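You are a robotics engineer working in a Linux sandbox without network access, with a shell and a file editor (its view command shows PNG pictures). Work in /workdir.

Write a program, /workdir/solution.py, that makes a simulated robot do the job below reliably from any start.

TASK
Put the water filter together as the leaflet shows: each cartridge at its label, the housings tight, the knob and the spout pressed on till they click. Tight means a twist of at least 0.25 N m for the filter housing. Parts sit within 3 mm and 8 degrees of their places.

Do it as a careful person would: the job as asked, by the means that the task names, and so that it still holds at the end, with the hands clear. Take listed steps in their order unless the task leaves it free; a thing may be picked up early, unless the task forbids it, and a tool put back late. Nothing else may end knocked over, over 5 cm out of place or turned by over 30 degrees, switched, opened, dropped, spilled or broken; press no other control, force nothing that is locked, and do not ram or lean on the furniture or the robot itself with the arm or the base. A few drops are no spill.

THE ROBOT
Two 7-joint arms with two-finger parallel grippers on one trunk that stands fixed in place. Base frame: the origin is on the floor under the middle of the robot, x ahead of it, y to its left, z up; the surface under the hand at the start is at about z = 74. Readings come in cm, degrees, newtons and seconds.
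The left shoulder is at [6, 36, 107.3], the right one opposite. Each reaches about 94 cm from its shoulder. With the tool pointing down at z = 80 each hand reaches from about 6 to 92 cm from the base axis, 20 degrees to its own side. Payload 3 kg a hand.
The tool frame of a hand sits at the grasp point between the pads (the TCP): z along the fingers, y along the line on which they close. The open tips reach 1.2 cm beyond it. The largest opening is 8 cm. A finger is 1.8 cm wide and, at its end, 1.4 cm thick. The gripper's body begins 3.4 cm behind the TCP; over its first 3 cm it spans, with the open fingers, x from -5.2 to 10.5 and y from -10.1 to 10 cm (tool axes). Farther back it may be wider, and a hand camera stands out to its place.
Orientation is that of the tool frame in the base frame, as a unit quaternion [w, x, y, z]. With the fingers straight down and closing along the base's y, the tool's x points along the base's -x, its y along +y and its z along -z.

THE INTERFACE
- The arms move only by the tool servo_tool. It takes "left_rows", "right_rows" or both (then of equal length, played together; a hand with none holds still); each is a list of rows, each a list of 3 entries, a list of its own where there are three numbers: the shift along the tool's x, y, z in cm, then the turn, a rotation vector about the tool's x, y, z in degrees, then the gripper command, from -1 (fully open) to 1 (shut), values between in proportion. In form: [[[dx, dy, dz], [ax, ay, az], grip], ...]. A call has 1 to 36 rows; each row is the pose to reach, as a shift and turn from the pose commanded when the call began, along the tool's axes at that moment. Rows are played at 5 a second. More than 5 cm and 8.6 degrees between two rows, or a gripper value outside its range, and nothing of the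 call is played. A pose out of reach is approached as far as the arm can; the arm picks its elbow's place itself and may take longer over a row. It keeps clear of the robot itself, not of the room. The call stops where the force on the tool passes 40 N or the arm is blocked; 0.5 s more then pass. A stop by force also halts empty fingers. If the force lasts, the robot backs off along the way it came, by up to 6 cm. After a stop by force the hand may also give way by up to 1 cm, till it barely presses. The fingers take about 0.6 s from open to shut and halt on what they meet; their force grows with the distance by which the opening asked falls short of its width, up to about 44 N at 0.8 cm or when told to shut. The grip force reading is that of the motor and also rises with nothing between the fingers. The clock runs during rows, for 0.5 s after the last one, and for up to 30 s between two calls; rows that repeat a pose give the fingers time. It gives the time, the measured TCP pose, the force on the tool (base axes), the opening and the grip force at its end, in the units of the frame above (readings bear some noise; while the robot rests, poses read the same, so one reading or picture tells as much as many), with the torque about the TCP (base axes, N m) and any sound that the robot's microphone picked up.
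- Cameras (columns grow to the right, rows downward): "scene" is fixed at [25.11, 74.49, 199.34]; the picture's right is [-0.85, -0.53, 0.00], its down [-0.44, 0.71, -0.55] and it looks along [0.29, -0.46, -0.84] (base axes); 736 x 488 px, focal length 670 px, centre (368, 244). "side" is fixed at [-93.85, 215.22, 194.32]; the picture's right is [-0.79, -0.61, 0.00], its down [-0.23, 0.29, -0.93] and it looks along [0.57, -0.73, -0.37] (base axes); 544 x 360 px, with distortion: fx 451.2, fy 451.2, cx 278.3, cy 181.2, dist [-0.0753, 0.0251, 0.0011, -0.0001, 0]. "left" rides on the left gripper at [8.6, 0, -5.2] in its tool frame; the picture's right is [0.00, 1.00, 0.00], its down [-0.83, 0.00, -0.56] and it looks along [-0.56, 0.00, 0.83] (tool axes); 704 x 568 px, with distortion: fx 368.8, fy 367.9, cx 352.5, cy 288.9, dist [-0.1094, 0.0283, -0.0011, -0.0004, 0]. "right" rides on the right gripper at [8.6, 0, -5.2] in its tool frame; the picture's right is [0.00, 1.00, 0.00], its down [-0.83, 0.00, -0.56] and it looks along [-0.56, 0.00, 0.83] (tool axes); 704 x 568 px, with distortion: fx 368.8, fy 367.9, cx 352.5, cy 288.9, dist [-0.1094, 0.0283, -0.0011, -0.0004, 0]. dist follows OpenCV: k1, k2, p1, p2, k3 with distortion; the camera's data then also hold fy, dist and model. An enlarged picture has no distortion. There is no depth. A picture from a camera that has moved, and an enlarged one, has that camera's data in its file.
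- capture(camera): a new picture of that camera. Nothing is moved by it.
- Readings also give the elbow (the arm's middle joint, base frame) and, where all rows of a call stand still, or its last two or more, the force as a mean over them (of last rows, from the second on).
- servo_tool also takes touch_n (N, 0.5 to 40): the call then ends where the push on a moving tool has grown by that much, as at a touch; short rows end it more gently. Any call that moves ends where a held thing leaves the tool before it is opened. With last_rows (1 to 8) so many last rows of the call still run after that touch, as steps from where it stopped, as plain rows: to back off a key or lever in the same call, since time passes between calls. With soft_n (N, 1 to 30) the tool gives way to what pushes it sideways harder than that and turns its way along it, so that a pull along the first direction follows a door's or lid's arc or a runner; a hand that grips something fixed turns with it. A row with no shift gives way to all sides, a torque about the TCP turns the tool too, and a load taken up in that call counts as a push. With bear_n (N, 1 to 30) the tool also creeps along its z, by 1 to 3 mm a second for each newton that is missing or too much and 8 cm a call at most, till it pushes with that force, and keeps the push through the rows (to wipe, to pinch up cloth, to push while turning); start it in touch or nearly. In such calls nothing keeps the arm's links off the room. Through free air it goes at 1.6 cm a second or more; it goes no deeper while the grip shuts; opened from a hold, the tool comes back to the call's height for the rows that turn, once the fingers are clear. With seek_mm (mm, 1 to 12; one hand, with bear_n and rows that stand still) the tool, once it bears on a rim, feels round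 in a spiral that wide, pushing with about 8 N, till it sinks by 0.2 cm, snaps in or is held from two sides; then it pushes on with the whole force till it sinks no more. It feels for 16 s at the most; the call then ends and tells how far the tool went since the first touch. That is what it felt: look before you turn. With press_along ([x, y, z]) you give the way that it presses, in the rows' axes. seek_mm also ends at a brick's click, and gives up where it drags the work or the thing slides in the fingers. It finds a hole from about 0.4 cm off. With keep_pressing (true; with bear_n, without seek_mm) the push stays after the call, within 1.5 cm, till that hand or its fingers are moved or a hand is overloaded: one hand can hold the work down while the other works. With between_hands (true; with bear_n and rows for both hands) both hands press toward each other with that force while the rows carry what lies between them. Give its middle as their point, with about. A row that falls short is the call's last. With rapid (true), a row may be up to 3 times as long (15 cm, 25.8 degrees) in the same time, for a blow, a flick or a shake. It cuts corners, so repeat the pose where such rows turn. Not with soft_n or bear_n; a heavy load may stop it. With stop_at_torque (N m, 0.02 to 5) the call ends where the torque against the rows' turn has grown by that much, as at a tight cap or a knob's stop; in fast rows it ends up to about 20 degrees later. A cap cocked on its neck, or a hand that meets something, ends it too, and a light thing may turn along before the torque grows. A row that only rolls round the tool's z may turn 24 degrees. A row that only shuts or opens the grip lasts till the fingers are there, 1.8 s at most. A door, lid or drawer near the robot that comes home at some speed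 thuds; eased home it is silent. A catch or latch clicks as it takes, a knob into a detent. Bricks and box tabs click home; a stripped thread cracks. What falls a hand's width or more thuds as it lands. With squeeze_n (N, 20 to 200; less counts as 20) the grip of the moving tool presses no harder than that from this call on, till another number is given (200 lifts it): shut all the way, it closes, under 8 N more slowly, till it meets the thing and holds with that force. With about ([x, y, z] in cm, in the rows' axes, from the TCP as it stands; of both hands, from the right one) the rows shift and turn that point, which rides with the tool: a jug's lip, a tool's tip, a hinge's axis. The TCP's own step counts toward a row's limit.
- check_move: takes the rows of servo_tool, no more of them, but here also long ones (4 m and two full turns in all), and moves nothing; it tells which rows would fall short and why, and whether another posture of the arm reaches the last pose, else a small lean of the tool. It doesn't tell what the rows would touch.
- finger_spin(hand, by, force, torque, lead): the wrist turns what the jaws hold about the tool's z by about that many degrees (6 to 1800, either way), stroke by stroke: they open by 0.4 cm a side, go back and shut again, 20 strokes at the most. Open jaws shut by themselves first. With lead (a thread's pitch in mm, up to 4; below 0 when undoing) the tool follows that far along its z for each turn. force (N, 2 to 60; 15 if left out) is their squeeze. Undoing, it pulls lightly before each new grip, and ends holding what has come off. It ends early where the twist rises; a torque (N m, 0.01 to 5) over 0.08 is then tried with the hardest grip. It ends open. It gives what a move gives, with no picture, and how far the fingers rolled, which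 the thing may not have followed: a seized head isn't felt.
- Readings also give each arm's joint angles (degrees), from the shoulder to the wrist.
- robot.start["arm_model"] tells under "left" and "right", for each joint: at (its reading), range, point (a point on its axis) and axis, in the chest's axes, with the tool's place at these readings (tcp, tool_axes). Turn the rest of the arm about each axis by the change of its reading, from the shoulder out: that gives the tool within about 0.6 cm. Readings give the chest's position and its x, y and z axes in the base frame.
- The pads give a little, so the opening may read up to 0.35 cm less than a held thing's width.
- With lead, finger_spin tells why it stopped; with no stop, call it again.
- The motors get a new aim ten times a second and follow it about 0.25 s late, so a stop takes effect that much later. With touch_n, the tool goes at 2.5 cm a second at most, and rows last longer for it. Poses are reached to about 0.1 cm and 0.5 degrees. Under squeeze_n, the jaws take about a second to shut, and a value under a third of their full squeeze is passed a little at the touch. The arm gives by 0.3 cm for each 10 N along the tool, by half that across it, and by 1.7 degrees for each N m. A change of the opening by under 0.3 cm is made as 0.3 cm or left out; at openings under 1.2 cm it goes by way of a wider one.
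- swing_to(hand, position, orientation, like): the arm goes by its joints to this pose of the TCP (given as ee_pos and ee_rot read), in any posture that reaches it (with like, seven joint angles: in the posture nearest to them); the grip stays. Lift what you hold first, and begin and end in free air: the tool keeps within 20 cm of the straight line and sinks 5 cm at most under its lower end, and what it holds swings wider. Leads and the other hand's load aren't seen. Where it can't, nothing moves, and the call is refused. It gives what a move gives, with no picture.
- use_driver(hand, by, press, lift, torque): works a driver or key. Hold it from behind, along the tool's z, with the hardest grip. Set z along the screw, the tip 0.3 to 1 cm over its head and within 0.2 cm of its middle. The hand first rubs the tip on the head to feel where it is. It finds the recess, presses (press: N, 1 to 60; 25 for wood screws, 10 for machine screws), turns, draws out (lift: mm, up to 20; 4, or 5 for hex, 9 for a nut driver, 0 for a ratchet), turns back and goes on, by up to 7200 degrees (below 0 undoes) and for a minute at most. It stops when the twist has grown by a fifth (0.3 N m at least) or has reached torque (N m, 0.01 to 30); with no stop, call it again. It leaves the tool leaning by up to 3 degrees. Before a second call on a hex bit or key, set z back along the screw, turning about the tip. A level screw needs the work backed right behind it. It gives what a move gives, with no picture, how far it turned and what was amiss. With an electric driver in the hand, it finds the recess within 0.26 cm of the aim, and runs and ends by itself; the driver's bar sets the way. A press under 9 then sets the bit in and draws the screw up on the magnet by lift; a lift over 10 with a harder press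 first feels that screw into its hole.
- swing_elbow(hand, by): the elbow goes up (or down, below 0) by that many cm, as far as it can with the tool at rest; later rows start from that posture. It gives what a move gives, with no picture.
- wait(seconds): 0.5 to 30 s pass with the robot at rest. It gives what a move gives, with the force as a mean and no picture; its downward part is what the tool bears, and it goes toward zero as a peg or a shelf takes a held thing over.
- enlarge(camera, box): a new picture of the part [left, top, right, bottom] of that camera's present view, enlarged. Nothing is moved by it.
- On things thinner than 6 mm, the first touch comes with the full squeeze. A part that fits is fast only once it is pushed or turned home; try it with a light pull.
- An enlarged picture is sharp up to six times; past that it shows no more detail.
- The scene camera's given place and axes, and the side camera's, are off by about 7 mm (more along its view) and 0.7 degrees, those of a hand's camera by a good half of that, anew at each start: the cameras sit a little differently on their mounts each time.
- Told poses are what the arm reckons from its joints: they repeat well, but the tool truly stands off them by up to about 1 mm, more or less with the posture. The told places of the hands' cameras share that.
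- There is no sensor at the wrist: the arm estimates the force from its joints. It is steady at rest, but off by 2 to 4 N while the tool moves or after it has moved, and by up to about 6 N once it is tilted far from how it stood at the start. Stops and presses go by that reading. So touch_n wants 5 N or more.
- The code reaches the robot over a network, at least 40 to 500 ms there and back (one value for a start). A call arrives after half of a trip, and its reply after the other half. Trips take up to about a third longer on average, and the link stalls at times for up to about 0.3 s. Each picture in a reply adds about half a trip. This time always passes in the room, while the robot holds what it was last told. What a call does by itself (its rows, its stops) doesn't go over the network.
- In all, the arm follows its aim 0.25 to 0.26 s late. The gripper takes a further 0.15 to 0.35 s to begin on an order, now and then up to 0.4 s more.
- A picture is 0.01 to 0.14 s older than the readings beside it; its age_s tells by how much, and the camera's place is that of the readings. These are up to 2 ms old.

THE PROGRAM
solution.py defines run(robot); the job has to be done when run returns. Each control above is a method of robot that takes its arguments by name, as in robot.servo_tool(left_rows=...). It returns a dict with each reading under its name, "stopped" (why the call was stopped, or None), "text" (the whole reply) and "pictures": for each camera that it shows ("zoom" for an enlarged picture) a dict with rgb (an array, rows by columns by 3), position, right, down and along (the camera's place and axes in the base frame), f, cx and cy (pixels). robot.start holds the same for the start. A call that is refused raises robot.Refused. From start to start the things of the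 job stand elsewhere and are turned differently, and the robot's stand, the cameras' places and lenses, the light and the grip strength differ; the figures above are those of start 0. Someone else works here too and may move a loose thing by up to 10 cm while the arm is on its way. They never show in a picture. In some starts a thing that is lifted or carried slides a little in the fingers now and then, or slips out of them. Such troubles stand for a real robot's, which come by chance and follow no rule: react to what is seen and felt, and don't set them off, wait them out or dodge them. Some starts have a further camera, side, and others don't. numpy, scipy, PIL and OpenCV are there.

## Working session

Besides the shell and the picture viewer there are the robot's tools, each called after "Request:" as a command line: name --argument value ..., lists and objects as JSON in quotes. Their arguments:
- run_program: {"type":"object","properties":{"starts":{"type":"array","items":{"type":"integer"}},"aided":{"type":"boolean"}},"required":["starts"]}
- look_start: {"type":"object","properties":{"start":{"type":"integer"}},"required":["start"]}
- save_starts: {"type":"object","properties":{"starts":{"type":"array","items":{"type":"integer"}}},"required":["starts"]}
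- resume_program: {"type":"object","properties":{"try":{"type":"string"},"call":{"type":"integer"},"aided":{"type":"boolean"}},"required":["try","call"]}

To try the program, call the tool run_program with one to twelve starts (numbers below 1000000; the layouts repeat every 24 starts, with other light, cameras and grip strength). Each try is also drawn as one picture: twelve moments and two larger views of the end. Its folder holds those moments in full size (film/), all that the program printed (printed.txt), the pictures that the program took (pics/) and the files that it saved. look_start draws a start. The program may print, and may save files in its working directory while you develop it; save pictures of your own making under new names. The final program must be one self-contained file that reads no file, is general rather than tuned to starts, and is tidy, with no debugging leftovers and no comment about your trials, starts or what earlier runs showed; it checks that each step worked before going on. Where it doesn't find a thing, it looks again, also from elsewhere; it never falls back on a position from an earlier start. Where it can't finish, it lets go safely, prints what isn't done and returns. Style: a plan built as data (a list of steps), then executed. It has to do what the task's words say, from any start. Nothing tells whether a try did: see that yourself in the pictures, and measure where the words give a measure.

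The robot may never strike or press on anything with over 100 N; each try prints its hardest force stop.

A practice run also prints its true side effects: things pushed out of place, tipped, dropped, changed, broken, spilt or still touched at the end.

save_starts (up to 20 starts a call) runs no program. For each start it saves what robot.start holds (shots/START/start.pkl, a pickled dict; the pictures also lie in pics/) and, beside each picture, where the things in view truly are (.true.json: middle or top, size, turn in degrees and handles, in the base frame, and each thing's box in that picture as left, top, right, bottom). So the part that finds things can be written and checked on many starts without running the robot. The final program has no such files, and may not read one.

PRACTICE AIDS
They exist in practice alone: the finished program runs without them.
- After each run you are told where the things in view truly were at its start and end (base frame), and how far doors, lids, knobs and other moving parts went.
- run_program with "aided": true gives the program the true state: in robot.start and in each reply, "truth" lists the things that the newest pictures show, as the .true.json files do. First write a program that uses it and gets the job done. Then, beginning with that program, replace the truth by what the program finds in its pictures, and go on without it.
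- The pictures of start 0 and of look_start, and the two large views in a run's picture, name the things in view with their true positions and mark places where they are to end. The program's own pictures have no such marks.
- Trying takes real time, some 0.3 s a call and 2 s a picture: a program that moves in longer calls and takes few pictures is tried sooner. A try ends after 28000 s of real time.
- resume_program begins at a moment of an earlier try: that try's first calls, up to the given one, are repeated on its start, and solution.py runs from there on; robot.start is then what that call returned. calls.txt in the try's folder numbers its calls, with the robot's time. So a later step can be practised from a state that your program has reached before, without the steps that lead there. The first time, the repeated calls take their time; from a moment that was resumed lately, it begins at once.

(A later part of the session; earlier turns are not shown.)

```bash
cd /workdir; for s in 27 28; do awk '/===== knob/{f=1} f' runs/021_start$s/log.txt | grep -v -E "swing_elbow|^ *[0-9]+ c[0-9]+ {8}(hous|sed|carb|min|knob|coll|spout|seal)" | cut -c1-250 | head -75; echo; done
```

```text
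 1065 c585  ===== knob clicked on its stem real 1686 cpu 82
 1065 c585    move fit m right knob [ 63.08 -22.82  76.3 ] cost 1.3 pick[tw -44 lean 19] put[tw -17 lean 20] [ 68.6  -12.52  79.8 ] 0.6s
 1078 c593    track knob [ 63.08 -22.86  76.3 ] tilt 0 TRUE d [ 0.02 -0.04 -0.  ] tilt 0 yaw -117.0 0.2s
 1078 c593    move fit m right knob [ 63.08 -22.86  76.3 ] cost 1.3 pick[tw -44 lean 19] put[tw -17 lean 20] [ 68.6  -12.52  79.8 ] 0.5s
 1084 c596    fit confirm knob [596] share 0.84 moved [ 0.02 -0.    0.  ] [-0.  0. -0.] at [ 63.1  -22.86  76.3 ] TRUE d [-0.   -0.04 -0.  ] tilt 0 yaw -117.0 
 1087 c597       servo r {'touch_n': 9} [ 63.17 -22.9   78.65] F [-0.2, 1.4, 2.6] w 4.21 gf 0.1 
 1089 c598       servo r {'touch_n': 7} [ 63.07 -22.83  77.22] F [-0.5, 1.9, 0.9] w 4.21 gf 0.0 
 1091 c599       servo r {'squeeze_n': 45} [ 63.07 -22.84  77.22] F [-0.1, 2.3, 1.5] w 2.69 gf 39.8 
 1092 c600       wait r {'seconds': 0.5} [ 63.08 -22.84  77.23] F [-0.1, 2.3, 1.5] w 2.69 gf 40.1 
 1096 c604    fit see_held knob [604] share 0.73 moved [-0.01  0.   -0.03] [ 0.   -0.56  0.  ] at [ 68.56 -12.51  81.71] TRUE d [ 0.04  0.01 -0.01] tilt 0 yaw -89.0 
 1096 c604    fit track_base base [604] share 0.87 moved [-0.1  -0.07  0.  ] [0.   0.   0.26] at [65.4   0.05 77.5 ] TRUE d [ 0.   -0.05 -0.4 ] tilt 0 yaw -92.0 yaw -92.0
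 1100 c606       servo r {'touch_n': 6} [ 68.5  -12.63  79.66] F [-1.5, 0.5, 1.3] w 2.69 gf 39.5 stopped in row 10 (right hand): the force on the tool changed by as much as was asked; the
 1104 c607       servo r {'bear_n': 25, 'press_along': [-0.35, 0.0, 0.94]} [ 68.57 -12.6   79.4 ] F [-10.3, -3.1, 24.6] w 2.69 gf 40.0  heard: snap
 1115 c615    fit track_base base [612, 615] share 0.95 moved [0.01 0.04 0.  ] [ 0.    0.   -0.03] at [65.41  0.09 77.5 ] TRUE d [-0.01 -0.09 -0.4 ] tilt 0 yaw -92.0 yaw -92.0
 1115 c615    fit check_seat knob [612, 615] share 0.90 moved [ 0.02 -0.04 -0.01] [-0.54 -0.21 -0.  ] at [ 68.58 -12.57  78.59] TRUE d [ 0.02 -0.03  0.01] tilt 0 yaw -90.0 
 1115 c615  ===== collar over the socket real 1763 cpu 85
 1115 c615    move fit t left collar [54.19 -6.42 74.7 ] cost 2.3 pick[tw 7 lean 20] put[tw 20 lean 19] [ 62.17 -12.3   79.2 ] 0.5s
 1131 c626    track collar [54.23 -6.4  74.7 ] tilt 0 TRUE d [-0.03 -0.1   0.  ] tilt 0 yaw 49.0 0.2s
 1131 c626    move fit t left collar [54.23 -6.4  74.7 ] cost 2.3 pick[tw 7 lean 20] put[tw 20 lean 19] [ 62.17 -12.3   79.2 ] 0.4s
 1137 c629    fit confirm collar [629] share 0.86 moved [-0.02 -0.02 -0.  ] [-0.  0.  0.] at [54.21 -6.42 74.7 ] TRUE d [-0.01 -0.08  0.  ] tilt 0 yaw 49.0 
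 1140 c630       servo l {'touch_n': 9} [54.26 -6.39 77.03] F [-0.3, -1.2, 1.9] w 5.03 gf 0.0 
 1142 c631       servo l {'touch_n': 7} [54.25 -6.45 75.64] F [0.8, -0.4, 0.3] w 5.03 gf 0.1 
 1146 c635       servo l {'squeeze_n': 25.0} [54.21 -6.44 75.62] F [0.6, -1.8, 0.6] w 3.51 gf 23.8 
 1147 c636       wait l {'seconds': 0.5} [54.21 -6.44 75.62] F [0.6, -1.7, 0.5] w 3.51 gf 23.9 
 1152 c640    fit see_held collar [640] share 0.61 moved [-0.03 -0.01  0.04] [-0.    2.33  0.  ] at [ 62.24 -12.34  82.01] TRUE d [-0.04 -0.06 -0.01] tilt 0 yaw 62.0 
 1152 c640    fit track_base base [640] share 0.90 moved [0.21 0.07 0.  ] [ 0.    0.   -0.41] at [65.62  0.17 77.5 ] TRUE d [-0.22 -0.17 -0.4 ] tilt 0 yaw -92.0 yaw -92.4
 1159 c645       servo l {'touch_n': 6} [ 62.23 -12.31  79.11] F [0.7, -1.6, 1.6] w 3.51 gf 23.7 stopped in row 12 (left hand): the force on the tool changed by as much as was asked; the 
 1169 c654    fit track_base base [651, 654] share 0.96 moved [-0.07 -0.08  0.  ] [0.   0.   0.15] at [65.55  0.08 77.5 ] TRUE d [-0.15 -0.08 -0.4 ] tilt 0 yaw -92.0 yaw -92.3
 1169 c654    fit check_seat collar [651, 654] share 0.61 moved [ 0.09  0.01 -0.09] [ 0.  0. -0.] at [ 62.34 -12.28  78.11] TRUE d [-0.14 -0.02  0.09] tilt 0 yaw 62.0 
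 1169 c654  ===== spout clicked into the socket real 1832 cpu 87
 1169 c654    move fit t right spout [ 65.05 -40.45  83.13] cost 2.3 pick[tw 0 lean 0] put[tw -2 lean 0] [ 61.8  -12.28  91.2 ] 0.0s
 1180 c662    fit judged_spout spout [659, 662] share 0.49 moved [ 0.08  0.01 -0.09] [-0.54  0.29  0.46] at [ 65.14 -40.43  83.04] TRUE d [ 0.06 -0.07  0.16] tilt 1 yaw -90.0 yaw -90.1
 1180 c662    track spout [ 65.14 -40.43  83.04] tilt 0 TRUE d [-3.54 -0.07  0.16] tilt 1 yaw -90.0 0.1s
 1180 c662    move fit t right spout [ 65.14 -40.43  83.04] cost 2.3 pick[tw 0 lean 0] put[tw -2 lean 0] [ 61.8  -12.28  91.2 ] 0.0s
 1185 c665    fit confirm spout [665] share 0.45 moved [0.11 0.1  0.  ] [0.   0.   1.52] at [ 65.24 -40.33  83.04] TRUE d [-0.05 -0.08  0.16] tilt 1 yaw -90.0 yaw -88.6
 1188 c666       servo r {'touch_n': 9} [ 64.79 -40.29  90.1 ] F [-0.5, 1.5, -0.6] w 2.61 gf 0.0 
 1190 c667       servo r {'touch_n': 7} [ 64.77 -40.33  88.64] F [-0.1, 2.1, 1.7] w 2.61 gf 0.0 
 1194 c671       servo r {'squeeze_n': 45} [ 64.79 -40.33  88.66] F [0.1, 0.3, 1.2] w 1.13 gf 39.9 
 1195 c672       wait r {'seconds': 0.5} [ 64.79 -40.33  88.66] F [0.2, 0.3, 1.2] w 1.13 gf 39.8 
 1202 c676    fit see_held spout [676] share 0.20 moved [-0.18 -0.01  0.23] [-0.   -1.39 -0.  ] at [ 62.61 -12.24  89.08] TRUE d [-0.21 -0.03  0.51] tilt 1 yaw -92.0 yaw -92.7
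 1202 c676  !!! spout clicked into the socket: the spout is not seen in the fingers
 1209 c679       servo r {'touch_n': 6} [ 64.77 -40.34  88.65] F [0.4, -0.1, 0.9] w 1.13 gf 40.0 stopped in row 14 (right hand): the force on the tool changed by as much as was asked; the
 1260 c723    fit track_base base [687, 690, 693] share 0.96 moved [ 0.05 -0.12  0.  ] [0.   0.   0.12] at [65.4   0.13 77.5 ] TRUE d [ 0.   -0.13 -0.4 ] tilt 0 yaw -92.0 yaw -91.9
 1260 c723    fit judged_spout spout [687, 690, 693] share 0.59 moved [ 0.01  0.02 -0.16] [0.14 0.2  0.92] at [ 65.04 -40.38  83.14] TRUE d [ 0.16 -0.07  0.05] tilt 1 yaw -88.0 yaw -89.2
 1260 c723  parts (0 s cpu, total 95)
 1260 c723       spout [ 65.04 -40.38  83.14] tilt 0 TRUE d [-3.44 -0.12  0.06] tilt 1 yaw -88.0
 1260 c723    move fit t right spout [ 65.04 -40.38  83.14] cost 2.3 pick[tw 0 lean 0] put[tw -1 lean 0] [ 61.73 -12.25  91.2 ] 0.0s
 1269 c729    fit judged_spout spout [726, 729] share 0.54 moved [ 0.08 -0.11 -0.  ] [-1.01 -1.03  1.41] at [ 65.13 -40.49  83.14] TRUE d [0.07 0.13 0.11] tilt 1 yaw -88.0 yaw -87.8
 1269 c729    track spout [ 65.13 -40.49  83.14] tilt 1 TRUE d [-3.53 -0.01  0.06] tilt 1 yaw -88.0 0.1s
 1269 c729    move fit t right spout [ 65.13 -40.49  83.14] cost 2.3 pick[tw 2 lean 1] put[tw -1 lean 0] [ 61.73 -12.25  91.2 ] 0.0s
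 1274 c732    fit confirm spout [732] share 0.61 moved [ 0.17 -0.14  0.  ] [-0.    0.   -1.69] at [ 65.29 -40.63  83.14] TRUE d [-0.09  0.16  0.11] tilt 1 yaw -88.0 yaw -89.5
 1277 c733       servo r {'touch_n': 9} [ 64.71 -40.48  90.27] F [0.3, 1.8, 0.2] w 2.57 gf 0.0 
 1279 c734       servo r {'touch_n': 7} [ 64.81 -40.56  88.68] F [-0.8, 1.2, 1.2] w 2.57 gf 0.0 
 1283 c738       servo r {'squeeze_n': 45} [ 64.73 -40.53  88.75] F [-0.9, 1.4, 0.7] w 1.13 gf 39.7 
 1284 c739       wait r {'seconds': 0.5} [ 64.74 -40.53  88.75] F [-0.7, 1.7, 0.3] w 1.13 gf 39.7 
 1291 c743    fit see_held spout [743] share 0.29 moved [0.   0.02 0.11] [ 0.   -1.17  0.  ] at [ 61.95 -12.12  89.22] TRUE d [-0.06  0.04  0.36] tilt 1 yaw -92.0 yaw -91.3
 1291 c743  !!! spout clicked into the socket: the spout is not seen in the fingers
 1296 c746       servo r {'touch_n': 6} [ 64.72 -40.57  92.01] F [1.7, 1.8, 0.8] w 1.13 gf 39.8 stopped in row 6 (right hand): the force on the tool changed by as much as was asked; the 
 1346 c789    fit track_base base [753, 756, 759] share 0.97 moved [ 0.06 -0.1   0.  ] [0.   0.   0.01] at [65.4   0.12 77.5 ] TRUE d [-0.   -0.12 -0.4 ] tilt 0 yaw -92.0 yaw -92.0
 1346 c789    fit judged_spout spout [753, 756, 759] share 0.57 moved [-0.   -0.09 -0.11] [ 0.43 -0.49 -1.74] at [ 65.05 -40.52  83.19] TRUE d [ 0.15 -0.09  0.04] tilt 1 yaw -91.0 yaw -91.8
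 1346 c789  parts (0 s cpu, total 104)
 1346 c789       spout [ 65.05 -40.52  83.19] tilt 1 TRUE d [-3.45  0.02  0.01] tilt 1 yaw -91.0
 1346 c789    move fit t right spout [ 65.05 -40.52  83.19] cost 2.3 pick[tw -1 lean 0] put[tw -2 lean 0] [ 61.72 -12.26  91.2 ] 0.0s
 1356 c795    fit judged_spout spout [792, 795] share 0.58 moved [ 0.05 -0.09  0.11] [-2.19 -0.61  2.14] at [ 65.1 -40.6  83.3] TRUE d [ 0.1   0.13 -0.03] tilt 1 yaw -91.0 yaw -89.6
 1356 c795    track spout [ 65.1 -40.6  83.3] tilt 2 TRUE d [-3.5  0.1 -0.1] tilt 1 yaw -91.0 0.1s
 1356 c795    move fit t right spout [ 65.1 -40.6  83.3] cost 2.4 pick[tw 0 lean 2] put[tw -2 lean 0] [ 61.72 -12.26  91.2 ] 0.0s
 1360 c798    fit confirm spout [798] share 0.40 moved [ 0.13  0.01 -0.  ] [ 0.    0.   -0.35] at [ 65.23 -40.59  83.3 ] TRUE d [-0.03  0.09 -0.03] tilt 1 yaw -91.0 yaw -90.0
 1363 c799       servo r {'touch_n': 9} [ 64.68 -40.35  90.4 ] F [-0.2, 0.2, 0.9] w 2.57 gf 0.1 
 1365 c800       servo r {'touch_n': 7} [ 64.65 -40.35  88.89] F [-0.8, 1.6, 2.0] w 2.57 gf 0.1 
 1369 c804       servo r {'squeeze_n': 45} [ 64.66 -40.4   88.9 ] F [-1.8, -0.4, -0.2] w 1.13 gf 40.0 
 1370 c805       wait r {'seconds': 0.5} [ 64.65 -40.41  88.89] F [-1.7, -0.2, -0.3] w 1.13 gf 39.7 
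 1377 c809    fit see_held spout [809] share 0.30 moved [-0.01  0.02 -0.01] [ 0.  -1.5  0. ] at [ 62.06 -12.21  89.25] TRUE d [-0.06  0.01  0.14] tilt 1 yaw -92.0 yaw -91.6
 1377 c809  !!! spout clicked into the socket: the spout is not seen in the fingers
 1384 c812       servo r {'touch_n': 6} [ 64.71 -40.42  88.88] F [1.2, -0.3, 1.2] w 1.13 gf 39.9 stopped in row 14 (right hand): the force on the tool changed by as much as was asked; the
 1434 c855    fit track_base base [819, 822, 825] share 0.98 moved [ 0.04 -0.11  0.  ] [0.   0.   0.33] at [65.4   0.12 77.5 ] TRUE d [ 0.   -0.12 -0.4 ] tilt 0 yaw -92.0 yaw -91.9

 1273 c681  ===== knob clicked on its stem real 1897 cpu 138
 1273 c681    move fit m right knob [ 55.41 -24.14  75.1 ] cost 1.2 pick[tw 7 lean 19] put[tw -12 lean 19] [ 70.51 -13.43  79.8 ] 0.5s
 1286 c689    track knob [ 55.36 -24.21  75.1 ] tilt 0 TRUE d [0.04 0.01 0.  ] tilt 0 yaw -2.0 0.2s
 1286 c689    move fit m right knob [ 55.36 -24.21  75.1 ] cost 1.2 pick[tw 7 lean 20] put[tw -12 lean 19] [ 70.51 -13.43  79.8 ] 0.2s
 1291 c692    fit confirm knob [692] share 0.82 moved [0.01 0.02 0.  ] [ 0. -0. -0.] at [ 55.38 -24.19  75.1 ] TRUE d [ 0.02 -0.01  0.  ] tilt 0 yaw -2.0 
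 1294 c693       servo r {'touch_n': 9} [ 55.37 -24.18  77.5 ] F [-1.7, 2.7, -1.3] w 4.17 gf 0.0 
 1296 c694       servo r {'touch_n': 7} [ 55.36 -24.19  75.98] F [-1.9, 1.6, -1.6] w 4.17 gf 0.0 
 1297 c695       servo r {'squeeze_n': 45} [ 55.36 -24.19  75.98] F [-1.9, 1.6, -1.6] w 2.7 gf 35.4 
 1298 c696       wait r {'seconds': 0.5} [ 55.36 -24.19  75.98] F [-1.8, 1.7, -1.7] w 2.7 gf 35.1 
 1304 c700    fit see_held knob [700] share 0.73 moved [-0.04 -0.    0.04] [ 0.  -0.6  0. ] at [ 70.56 -13.48  81.62] TRUE d [ 0.04 -0.02  0.08] tilt 0 yaw -23.0 
 1304 c700    fit track_base base [700] share 0.87 moved [ 0.04 -0.01  0.  ] [-0.    0.   -0.23] at [66.49 -1.08 77.5 ] TRUE d [-0.09 -0.02 -0.4 ] tilt 0 yaw -88.0 yaw -88.1
 1309 c702       servo r {'touch_n': 6} [ 70.52 -13.47  79.62] F [-3.0, 1.9, 0.2] w 2.7 gf 35.2 stopped in row 10 (right hand): the force on the tool changed by as much as was asked; the
 1312 c703       servo r {'bear_n': 25, 'press_along': [-0.35, -0.0, 0.94]} [ 70.5  -13.46  79.5 ] F [-16.9, -2.8, 27.3] w 2.7 gf 34.9  heard: snap
 1324 c711    fit track_base base [708, 711] share 0.96 moved [-0.01 -0.02  0.  ] [0.   0.   0.05] at [66.48 -1.1  77.5 ] TRUE d [-0.08  0.   -0.4 ] tilt 0 yaw -88.0 yaw -88.0
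 1324 c711    fit check_seat knob [708, 711] share 0.89 moved [ 0.   -0.02 -0.05] [-0.4  -0.01 -0.  ] at [ 70.51 -13.49  78.55] TRUE d [-0.01 -0.01  0.05] tilt 0 yaw -23.0 
 1324 c711  ===== collar over the socket real 1976 cpu 140
 1324 c711    move fit t right collar [ 52.44 -39.21  74.7 ] cost 4.1 pick[tw 45 lean 20] put[tw 69 lean 20] [ 64.11 -13.69  79.2 ] 0.4s
 1332 c717    track collar [ 52.48 -39.33  74.7 ] tilt 0 TRUE d [0.02 0.03 0.  ] tilt 0 yaw 9.0 0.2s
 1332 c717    move fit t right collar [ 52.48 -39.33  74.7 ] cost 4.1 pick[tw 44 lean 19] put[tw 69 lean 20] [ 64.11 -13.69  79.2 ] 0.3s
 1336 c720    fit confirm collar [720] share 0.85 moved [-0.01  0.02 -0.  ] [-0.  0.  0.] at [ 52.47 -39.31  74.7 ] TRUE d [0.03 0.01 0.  ] tilt 0 yaw 9.0 
 1339 c721       servo r {'touch_n': 9} [ 52.49 -39.27  77.07] F [-1.7, 1.1, -1.5] w 5.01 gf 0.0 
 1340 c722       servo r {'touch_n': 7} [ 52.48 -39.27  75.66] F [-2.6, 1.1, -1.3] w 5.01 gf 0.1 
 1345 c725       servo r {'squeeze_n': 25.0} [ 52.49 -39.28  75.59] F [-0.3, 0.6, -2.8] w 3.48 gf 20.6 
 1346 c726       wait r {'seconds': 0.5} [ 52.49 -39.28  75.59] F [-0.4, 0.7, -2.9] w 3.48 gf 21.3 
 1354 c731    fit see_held collar [731] share 0.57 moved [0.08 0.   0.13] [-0.   -2.43  0.  ] at [ 64.1  -13.64  81.74] TRUE d [0.   0.04 0.16] tilt 0 yaw 34.0 
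 1354 c731    fit track_base base [731] share 0.77 moved [-0.02 -0.    0.  ] [-0.    0.    0.04] at [66.46 -1.1  77.5 ] TRUE d [-0.06  0.   -0.4 ] tilt 0 yaw -88.0 yaw -88.0
 1361 c735       servo r {'touch_n': 6} [ 64.15 -13.65  79.12] F [-2.4, 1.1, -2.0] w 3.48 gf 20.3 stopped in row 12 (right hand): the force on the tool changed by as much as was asked; the
 1371 c743    fit track_base base [740, 743] share 0.96 moved [ 0.05 -0.    0.  ] [ 0.    0.   -0.06] at [66.51 -1.11 77.5 ] TRUE d [-0.11  0.01 -0.4 ] tilt 0 yaw -88.0 yaw -88.1
 1371 c743    fit check_seat collar [740, 743] share 0.58 moved [ 0.05 -0.01 -0.14] [0. 0. 0.] at [ 64.19 -13.7   78.06] TRUE d [-0.09  0.    0.14] tilt 0 yaw 33.0 
 1371 c743  ===== spout clicked into the socket real 2044 cpu 142
 1371 c743    move fit t right spout [ 65.93 -39.97  83.16] cost 2.3 pick[tw 0 lean 1] put[tw 1 lean 0] [ 63.68 -13.71  91.2 ] 0.0s
 1379 c749    fit judged_spout spout [746, 749] share 0.56 moved [ 0.1 -0.1  0.1] [-1.89 -0.27  1.68] at [ 66.03 -40.07  83.27] TRUE d [0.06 0.11 0.01] tilt 1 yaw -88.0 yaw -87.8
 1379 c749    track spout [ 66.03 -40.07  83.27] tilt 2 TRUE d [-3.53 -0.03 -0.07] tilt 1 yaw -88.0 0.1s
 1379 c749    move fit t right spout [ 66.03 -40.07  83.27] cost 2.5 pick[tw 2 lean 2] put[tw 1 lean 0] [ 63.68 -13.71  91.2 ] 0.0s
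 1384 c752    fit confirm spout [752] share 0.41 moved [0.11 0.11 0.  ] [0.   0.   0.27] at [ 66.14 -39.96  83.27] TRUE d [-0.05  0.02  0.01] tilt 1 yaw -88.0 yaw -87.5
 1387 c753       servo r {'touch_n': 9} [ 65.55 -39.8   90.35] F [-1.1, 1.3, -2.4] w 2.58 gf 0.0 
 1389 c754       servo r {'touch_n': 7} [ 65.59 -39.77  88.9 ] F [-2.2, 1.7, -1.0] w 2.58 gf 0.0 
 1394 c758       servo r {'squeeze_n': 45} [ 65.62 -39.74  88.82] F [-1.1, 2.2, -2.4] w 1.14 gf 35.2 
 1395 c759       wait r {'seconds': 0.5} [ 65.62 -39.74  88.82] F [-1.1, 2.5, -2.4] w 1.14 gf 35.0 
 1401 c763    fit see_held spout [763] share 0.25 moved [-0.05 -0.02  0.14] [-0.   -0.63 -0.  ] at [ 64.19 -13.64  89.1 ] TRUE d [-0.09 -0.05  0.22] tilt 1 yaw -88.0 yaw -88.2
 1401 c763  !!! spout clicked into the socket: the spout is not seen in the fingers
 1407 c766       servo r {'touch_n': 6} [ 65.55 -39.72  92.06] F [-3.2, 2.0, -2.8] w 1.14 gf 34.8 stopped in row 6 (right hand): the force on the tool changed by as much as was asked; the 
 1462 c810    fit track_base base [774, 777, 780] share 0.72 moved [ 0.04 -0.12 -0.  ] [ 0.   -0.   -0.28] at [66.38 -1.07 77.5 ] TRUE d [ 0.02 -0.03 -0.4 ] tilt 0 yaw -88.0 yaw -87.8
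 1462 c810    fit judged_spout spout [774, 777, 780] share 0.57 moved [-0.   -0.02 -0.18] [ 0.04 -0.52 -3.25] at [ 65.85 -40.02  83.12] TRUE d [ 0.14 -0.01  0.11] tilt 1 yaw -91.0 yaw -92.1
 1462 c810  parts (0 s cpu, total 150)
 1462 c810       spout [ 65.85 -40.02  83.12] tilt 1 TRUE d [-3.45  0.12  0.08] tilt 1 yaw -91.0
 1462 c810    move fit t right spout [ 65.85 -40.02  83.12] cost 2.3 pick[tw -2 lean 0] put[tw 2 lean 0] [ 63.62 -13.69  91.2 ] 0.0s
 1473 c816    fit judged_spout spout [813, 816] share 0.61 moved [0.17 0.02 0.04] [-1.17 -0.09  1.7 ] at [ 66.02 -40.    83.17] TRUE d [-0.02  0.07  0.07] tilt 1 yaw -91.0 yaw -90.4
 1473 c816    track spout [ 66.02 -40.    83.17] tilt 1 TRUE d [-3.62  0.1   0.03] tilt 1 yaw -91.0 0.1s
 1473 c816    move fit t right spout [ 66.02 -40.    83.17] cost 2.4 pick[tw 0 lean 1] put[tw 2 lean 0] [ 63.62 -13.69  91.2 ] 0.0s
 1478 c819    fit confirm spout [819] share 0.40 moved [0.11 0.05 0.  ] [-0.    0.   -0.32] at [ 66.13 -39.95  83.17] TRUE d [-0.13  0.01  0.07] tilt 1 yaw -91.0 yaw -90.7
 1481 c820       servo r {'touch_n': 9} [ 65.61 -39.75  90.29] F [-1.1, 1.2, -1.4] w 2.64 gf 0.1 
 1483 c821       servo r {'touch_n': 7} [ 65.65 -39.82  88.71] F [-1.7, 1.3, -2.2] w 2.64 gf 0.0 
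 1485 c823       servo r {'squeeze_n': 45} [ 65.64 -39.85  88.74] F [-0.4, 2.0, -2.7] w 1.14 gf 35.2 
 1486 c824       wait r {'seconds': 0.5} [ 65.64 -39.85  88.74] F [-0.4, 2.1, -2.9] w 1.14 gf 35.1 
 1493 c828    fit see_held spout [828] share 0.24 moved [ 0.11 -0.02  0.03] [-0.   -0.01 -0.  ] at [ 63.95 -13.72  89.31] TRUE d [ 0.05 -0.06  0.12] tilt 1 yaw -88.0 yaw -88.1
 1493 c828  !!! spout clicked into the socket: the spout is not seen in the fingers
 1499 c831       servo r {'touch_n': 6} [ 65.73 -39.82  92.  ] F [-2.3, 2.7, -2.7] w 1.14 gf 35.1 stopped in row 5 (right hand): the force on the tool changed by as much as was asked; the 
 1553 c874    fit track_base base [838, 841, 844] share 0.47 moved [0.05 0.62 0.  ] [0.  0.  0.7] at [66.2   5.42 77.5 ] TRUE d [ 0.2  -6.52 -0.4 ] tilt 0 yaw -88.0 yaw -87.1
 1553 c874  !!! spout clicked into the socket: the base is not where it was
 1606 c917    fit track_base base [881, 884, 887] share 0.73 moved [ 0.04 -0.11 -0.  ] [ 0.   -0.   -0.18] at [66.4  -1.06 77.5 ] TRUE d [-0.   -0.04 -0.4 ] tilt 0 yaw -88.0 yaw -87.7
 1606 c917    fit judged_spout spout [881, 884, 887] share 0.55 moved [ 0.01 -0.01 -0.17] [ 0.37 -0.75 -3.8 ] at [ 65.81 -40.07  83.13] TRUE d [ 0.18 -0.1   0.11] tilt 1 yaw -92.0 yaw -92.8
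 1606 c917  parts (0 s cpu, total 163)
 1606 c917       spout [ 65.81 -40.07  83.13] tilt 1 TRUE d [-3.41  0.07  0.07] tilt 1 yaw -92.0
 1606 c917    move fit t right spout [ 65.81 -40.07  83.13] cost 2.3 pick[tw -2 lean 0] put[tw 2 lean 0] [ 63.65 -13.68  91.2 ] 0.0s
 1617 c923    fit judged_spout spout [920, 923] share 0.56 moved [ 0.08  0.09 -0.19] [-0.78  0.06  1.37] at [ 65.89 -39.99  82.94] TRUE d [ 0.11 -0.1   0.3 ] tilt 1 yaw -92.0 yaw -91.4
 1617 c923    track spout [ 65.89 -39.99  82.94] tilt 1 TRUE d [-3.49 -0.01  0.26] tilt 1 yaw -92.0 0.1s
 1617 c923    move fit t right spout [ 65.89 -39.99  82.94] cost 2.3 pick[tw -1 lean 0] put[tw 2 lean 0] [ 63.65 -13.68  91.2 ] 0.0s
 1622 c926    fit confirm spout [926] share 0.44 moved [0.21 0.05 0.  ] [0.   0.   0.64] at [ 66.1  -39.94  82.94] TRUE d [-0.1  -0.11  0.3 ] tilt 1 yaw -92.0 yaw -90.8
 1625 c927       servo r {'touch_n': 9} [ 65.56 -39.88  90.06] F [-1.0, 1.3, -1.9] w 2.58 gf 0.0 
 1626 c928       servo r {'touch_n': 7} [ 65.57 -39.87  88.51] F [-1.5, 1.2, -1.5] w 2.58 gf 0.2 
 1628 c929       servo r {'squeeze_n': 45} [ 65.58 -39.87  88.52] F [-1.0, 0.8, -1.3] w 1.14 gf 35.2 
 1629 c930       wait r {'seconds': 0.5} [ 65.57 -39.87  88.52] F [-1.0, 0.7, -1.2] w 1.14 gf 34.9 
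 1636 c934    fit see_held spout [934] share 0.22 moved [-0.16 -0.02 -0.01] [-0.    1.64 -0.  ] at [ 64.13 -13.75  89.29] TRUE d [-0.24 -0.09  0.2 ] tilt 0 yaw -86.0 yaw -87.4
 1636 c934  !!! spout clicked into the socket: the spout is not seen in the fingers
```

```bash
cd /workdir; tail -22 runs/021_start27/log.txt | cut -c1-330; grep -h "seek_mm" runs/02[01]_*/log.txt | cut -c1-330 | head -20
```

```text
 1690 c1047      spout [ 64.84 -40.54  83.17] tilt 0 TRUE d [-3.44  0.04  0.03] tilt 1 yaw -91.0
 1690 c1047   move fit t right spout [ 64.84 -40.54  83.17] cost 2.3 pick[tw -2 lean 0] put[tw -1 lean 0] [ 61.72 -12.26  91.2 ] 0.0s
 1702 c1053   fit judged_spout spout [1050, 1053] share 0.62 moved [ 0.02 -0.06  0.08] [-1.76 -0.62  2.24] at [ 64.86 -40.6   83.25] TRUE d [0.14 0.11 0.  ] tilt 1 yaw -91.0 yaw -89.8
 1702 c1053   track spout [ 64.86 -40.6   83.25] tilt 2 TRUE d [-3.46  0.1  -0.05] tilt 1 yaw -91.0 0.1s
 1702 c1053   move fit t right spout [ 64.86 -40.6   83.25] cost 2.4 pick[tw 0 lean 1] put[tw -1 lean 0] [ 61.72 -12.26  91.2 ] 0.1s
 1706 c1056   fit confirm spout [1056] share 0.39 moved [ 0.19  0.06 -0.  ] [ 0.    0.   -0.04] at [ 65.05 -40.54  83.25] TRUE d [-0.05  0.05  0.  ] tilt 1 yaw -91.0 yaw -89.9
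 1709 c1057      servo r {'touch_n': 9} [ 64.5  -40.39  90.37] F [-1.0, 0.1, 0.0] w 2.57 gf 0.0 
 1711 c1058      servo r {'touch_n': 7} [ 64.51 -40.38  88.82] F [0.8, -0.3, -0.2] w 2.57 gf 0.0 
 1712 c1059      servo r {'squeeze_n': 45} [ 64.52 -40.39  88.82] F [1.1, -0.6, 0.1] w 1.13 gf 40.4 
 1713 c1060      wait r {'seconds': 0.5} [ 64.52 -40.39  88.82] F [1.3, -0.6, 0.1] w 1.13 gf 39.8 
 1720 c1064   fit see_held spout [1064] share 0.31 moved [-0.    0.01  0.02] [ 0.   -1.16  0.  ] at [ 62.27 -12.22  89.25] TRUE d [-0.07  0.    0.16] tilt 0 yaw -92.0 yaw -91.9
 1720 c1064   fit track_base base [1064] share 0.93 moved [ 0.03 -0.04  0.  ] [ 0.    0.   -0.05] at [65.42  0.09 77.5 ] TRUE d [-0.02 -0.09 -0.4 ] tilt 0 yaw -92.0 yaw -92.0
 1723 c1066      servo r {'touch_n': 6} [ 61.88 -12.29  93.31] F [0.3, 1.2, 0.2] w 1.13 gf 40.0 stopped in row 6 (right hand): the force on the tool changed by as much as was asked; the 
 1740 c1067      servo r {'bear_n': 8, 'seek_mm': 4, 'press_along': [-0.03, 0.0, 1.0]} [ 62.01 -12.31  93.18] F [0.4, -0.1, 8.3] w 1.13 gf 40.0  the right tool went since the first touch: [0.12, -0.01, -0.12]
 1741 c1068      servo r {'touch_n': 6} [ 61.94 -12.38  93.21] F [1.6, -0.5, 0.4] w 1.13 gf 40.1 stopped in row 2 (right hand): the force on the tool changed by as much as was asked; the 
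 1756 c1069      servo r {'bear_n': 8, 'seek_mm': 4, 'press_along': [-0.03, 0.0, 1.0]} [ 62.27 -11.97  91.04] F [-0.1, 0.2, 2.2] w 1.13 gf 39.7 stopped in row 4 (right hand): it sank and bears again, or is held from two sides; the com the right tool went since the first touch: [0.31, 0.38, -2.16]
 1757 c1070      servo r {'touch_n': 6} [ 62.31 -12.07  91.02] F [0.8, -0.6, 3.5] w 1.13 gf 40.4 stopped in row 2 (right hand): the force on the tool changed by as much as was asked; the 
 1760 c1071      servo r {'bear_n': 25, 'press_along': [-0.02, 0.01, 1.0]} [ 62.21 -12.15  90.82] F [-11.7, -7.5, 24.6] w 1.13 gf 40.6  heard: snap
 1770 c1079   fit track_base base [1076, 1079] share 0.93 moved [0.09 0.12 0.  ] [0.   0.   0.12] at [65.51  0.21 77.5 ] TRUE d [-0.01 -0.11 -0.4 ] tilt 0 yaw -92.0 yaw -91.9
 1770 c1079   fit check_seat spout [1076, 1079] share 0.68 moved [0.11 0.22 0.3 ] [ 1.54 -0.02  4.09] at [ 62.41 -11.97  85.6 ] TRUE d [-0.01 -0.2   0.  ] tilt 0 yaw -89.0 yaw -87.8
 1770 c1079 LAX the spout does not sit at its place
 1776 c1081 END real 2645 cpu 139
 1740 c1067      servo r {'bear_n': 8, 'seek_mm': 4, 'press_along': [-0.03, 0.0, 1.0]} [ 62.01 -12.31  93.18] F [0.4, -0.1, 8.3] w 1.13 gf 40.0  the right tool went since the first touch: [0.12, -0.01, -0.12]
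 1756 c1069      servo r {'bear_n': 8, 'seek_mm': 4, 'press_along': [-0.03, 0.0, 1.0]} [ 62.27 -11.97  91.04] F [-0.1, 0.2, 2.2] w 1.13 gf 39.7 stopped in row 4 (right hand): it sank and bears again, or is held from two sides; the com the right tool went since the first touch: [0.31, 0.38, -2.16]
```

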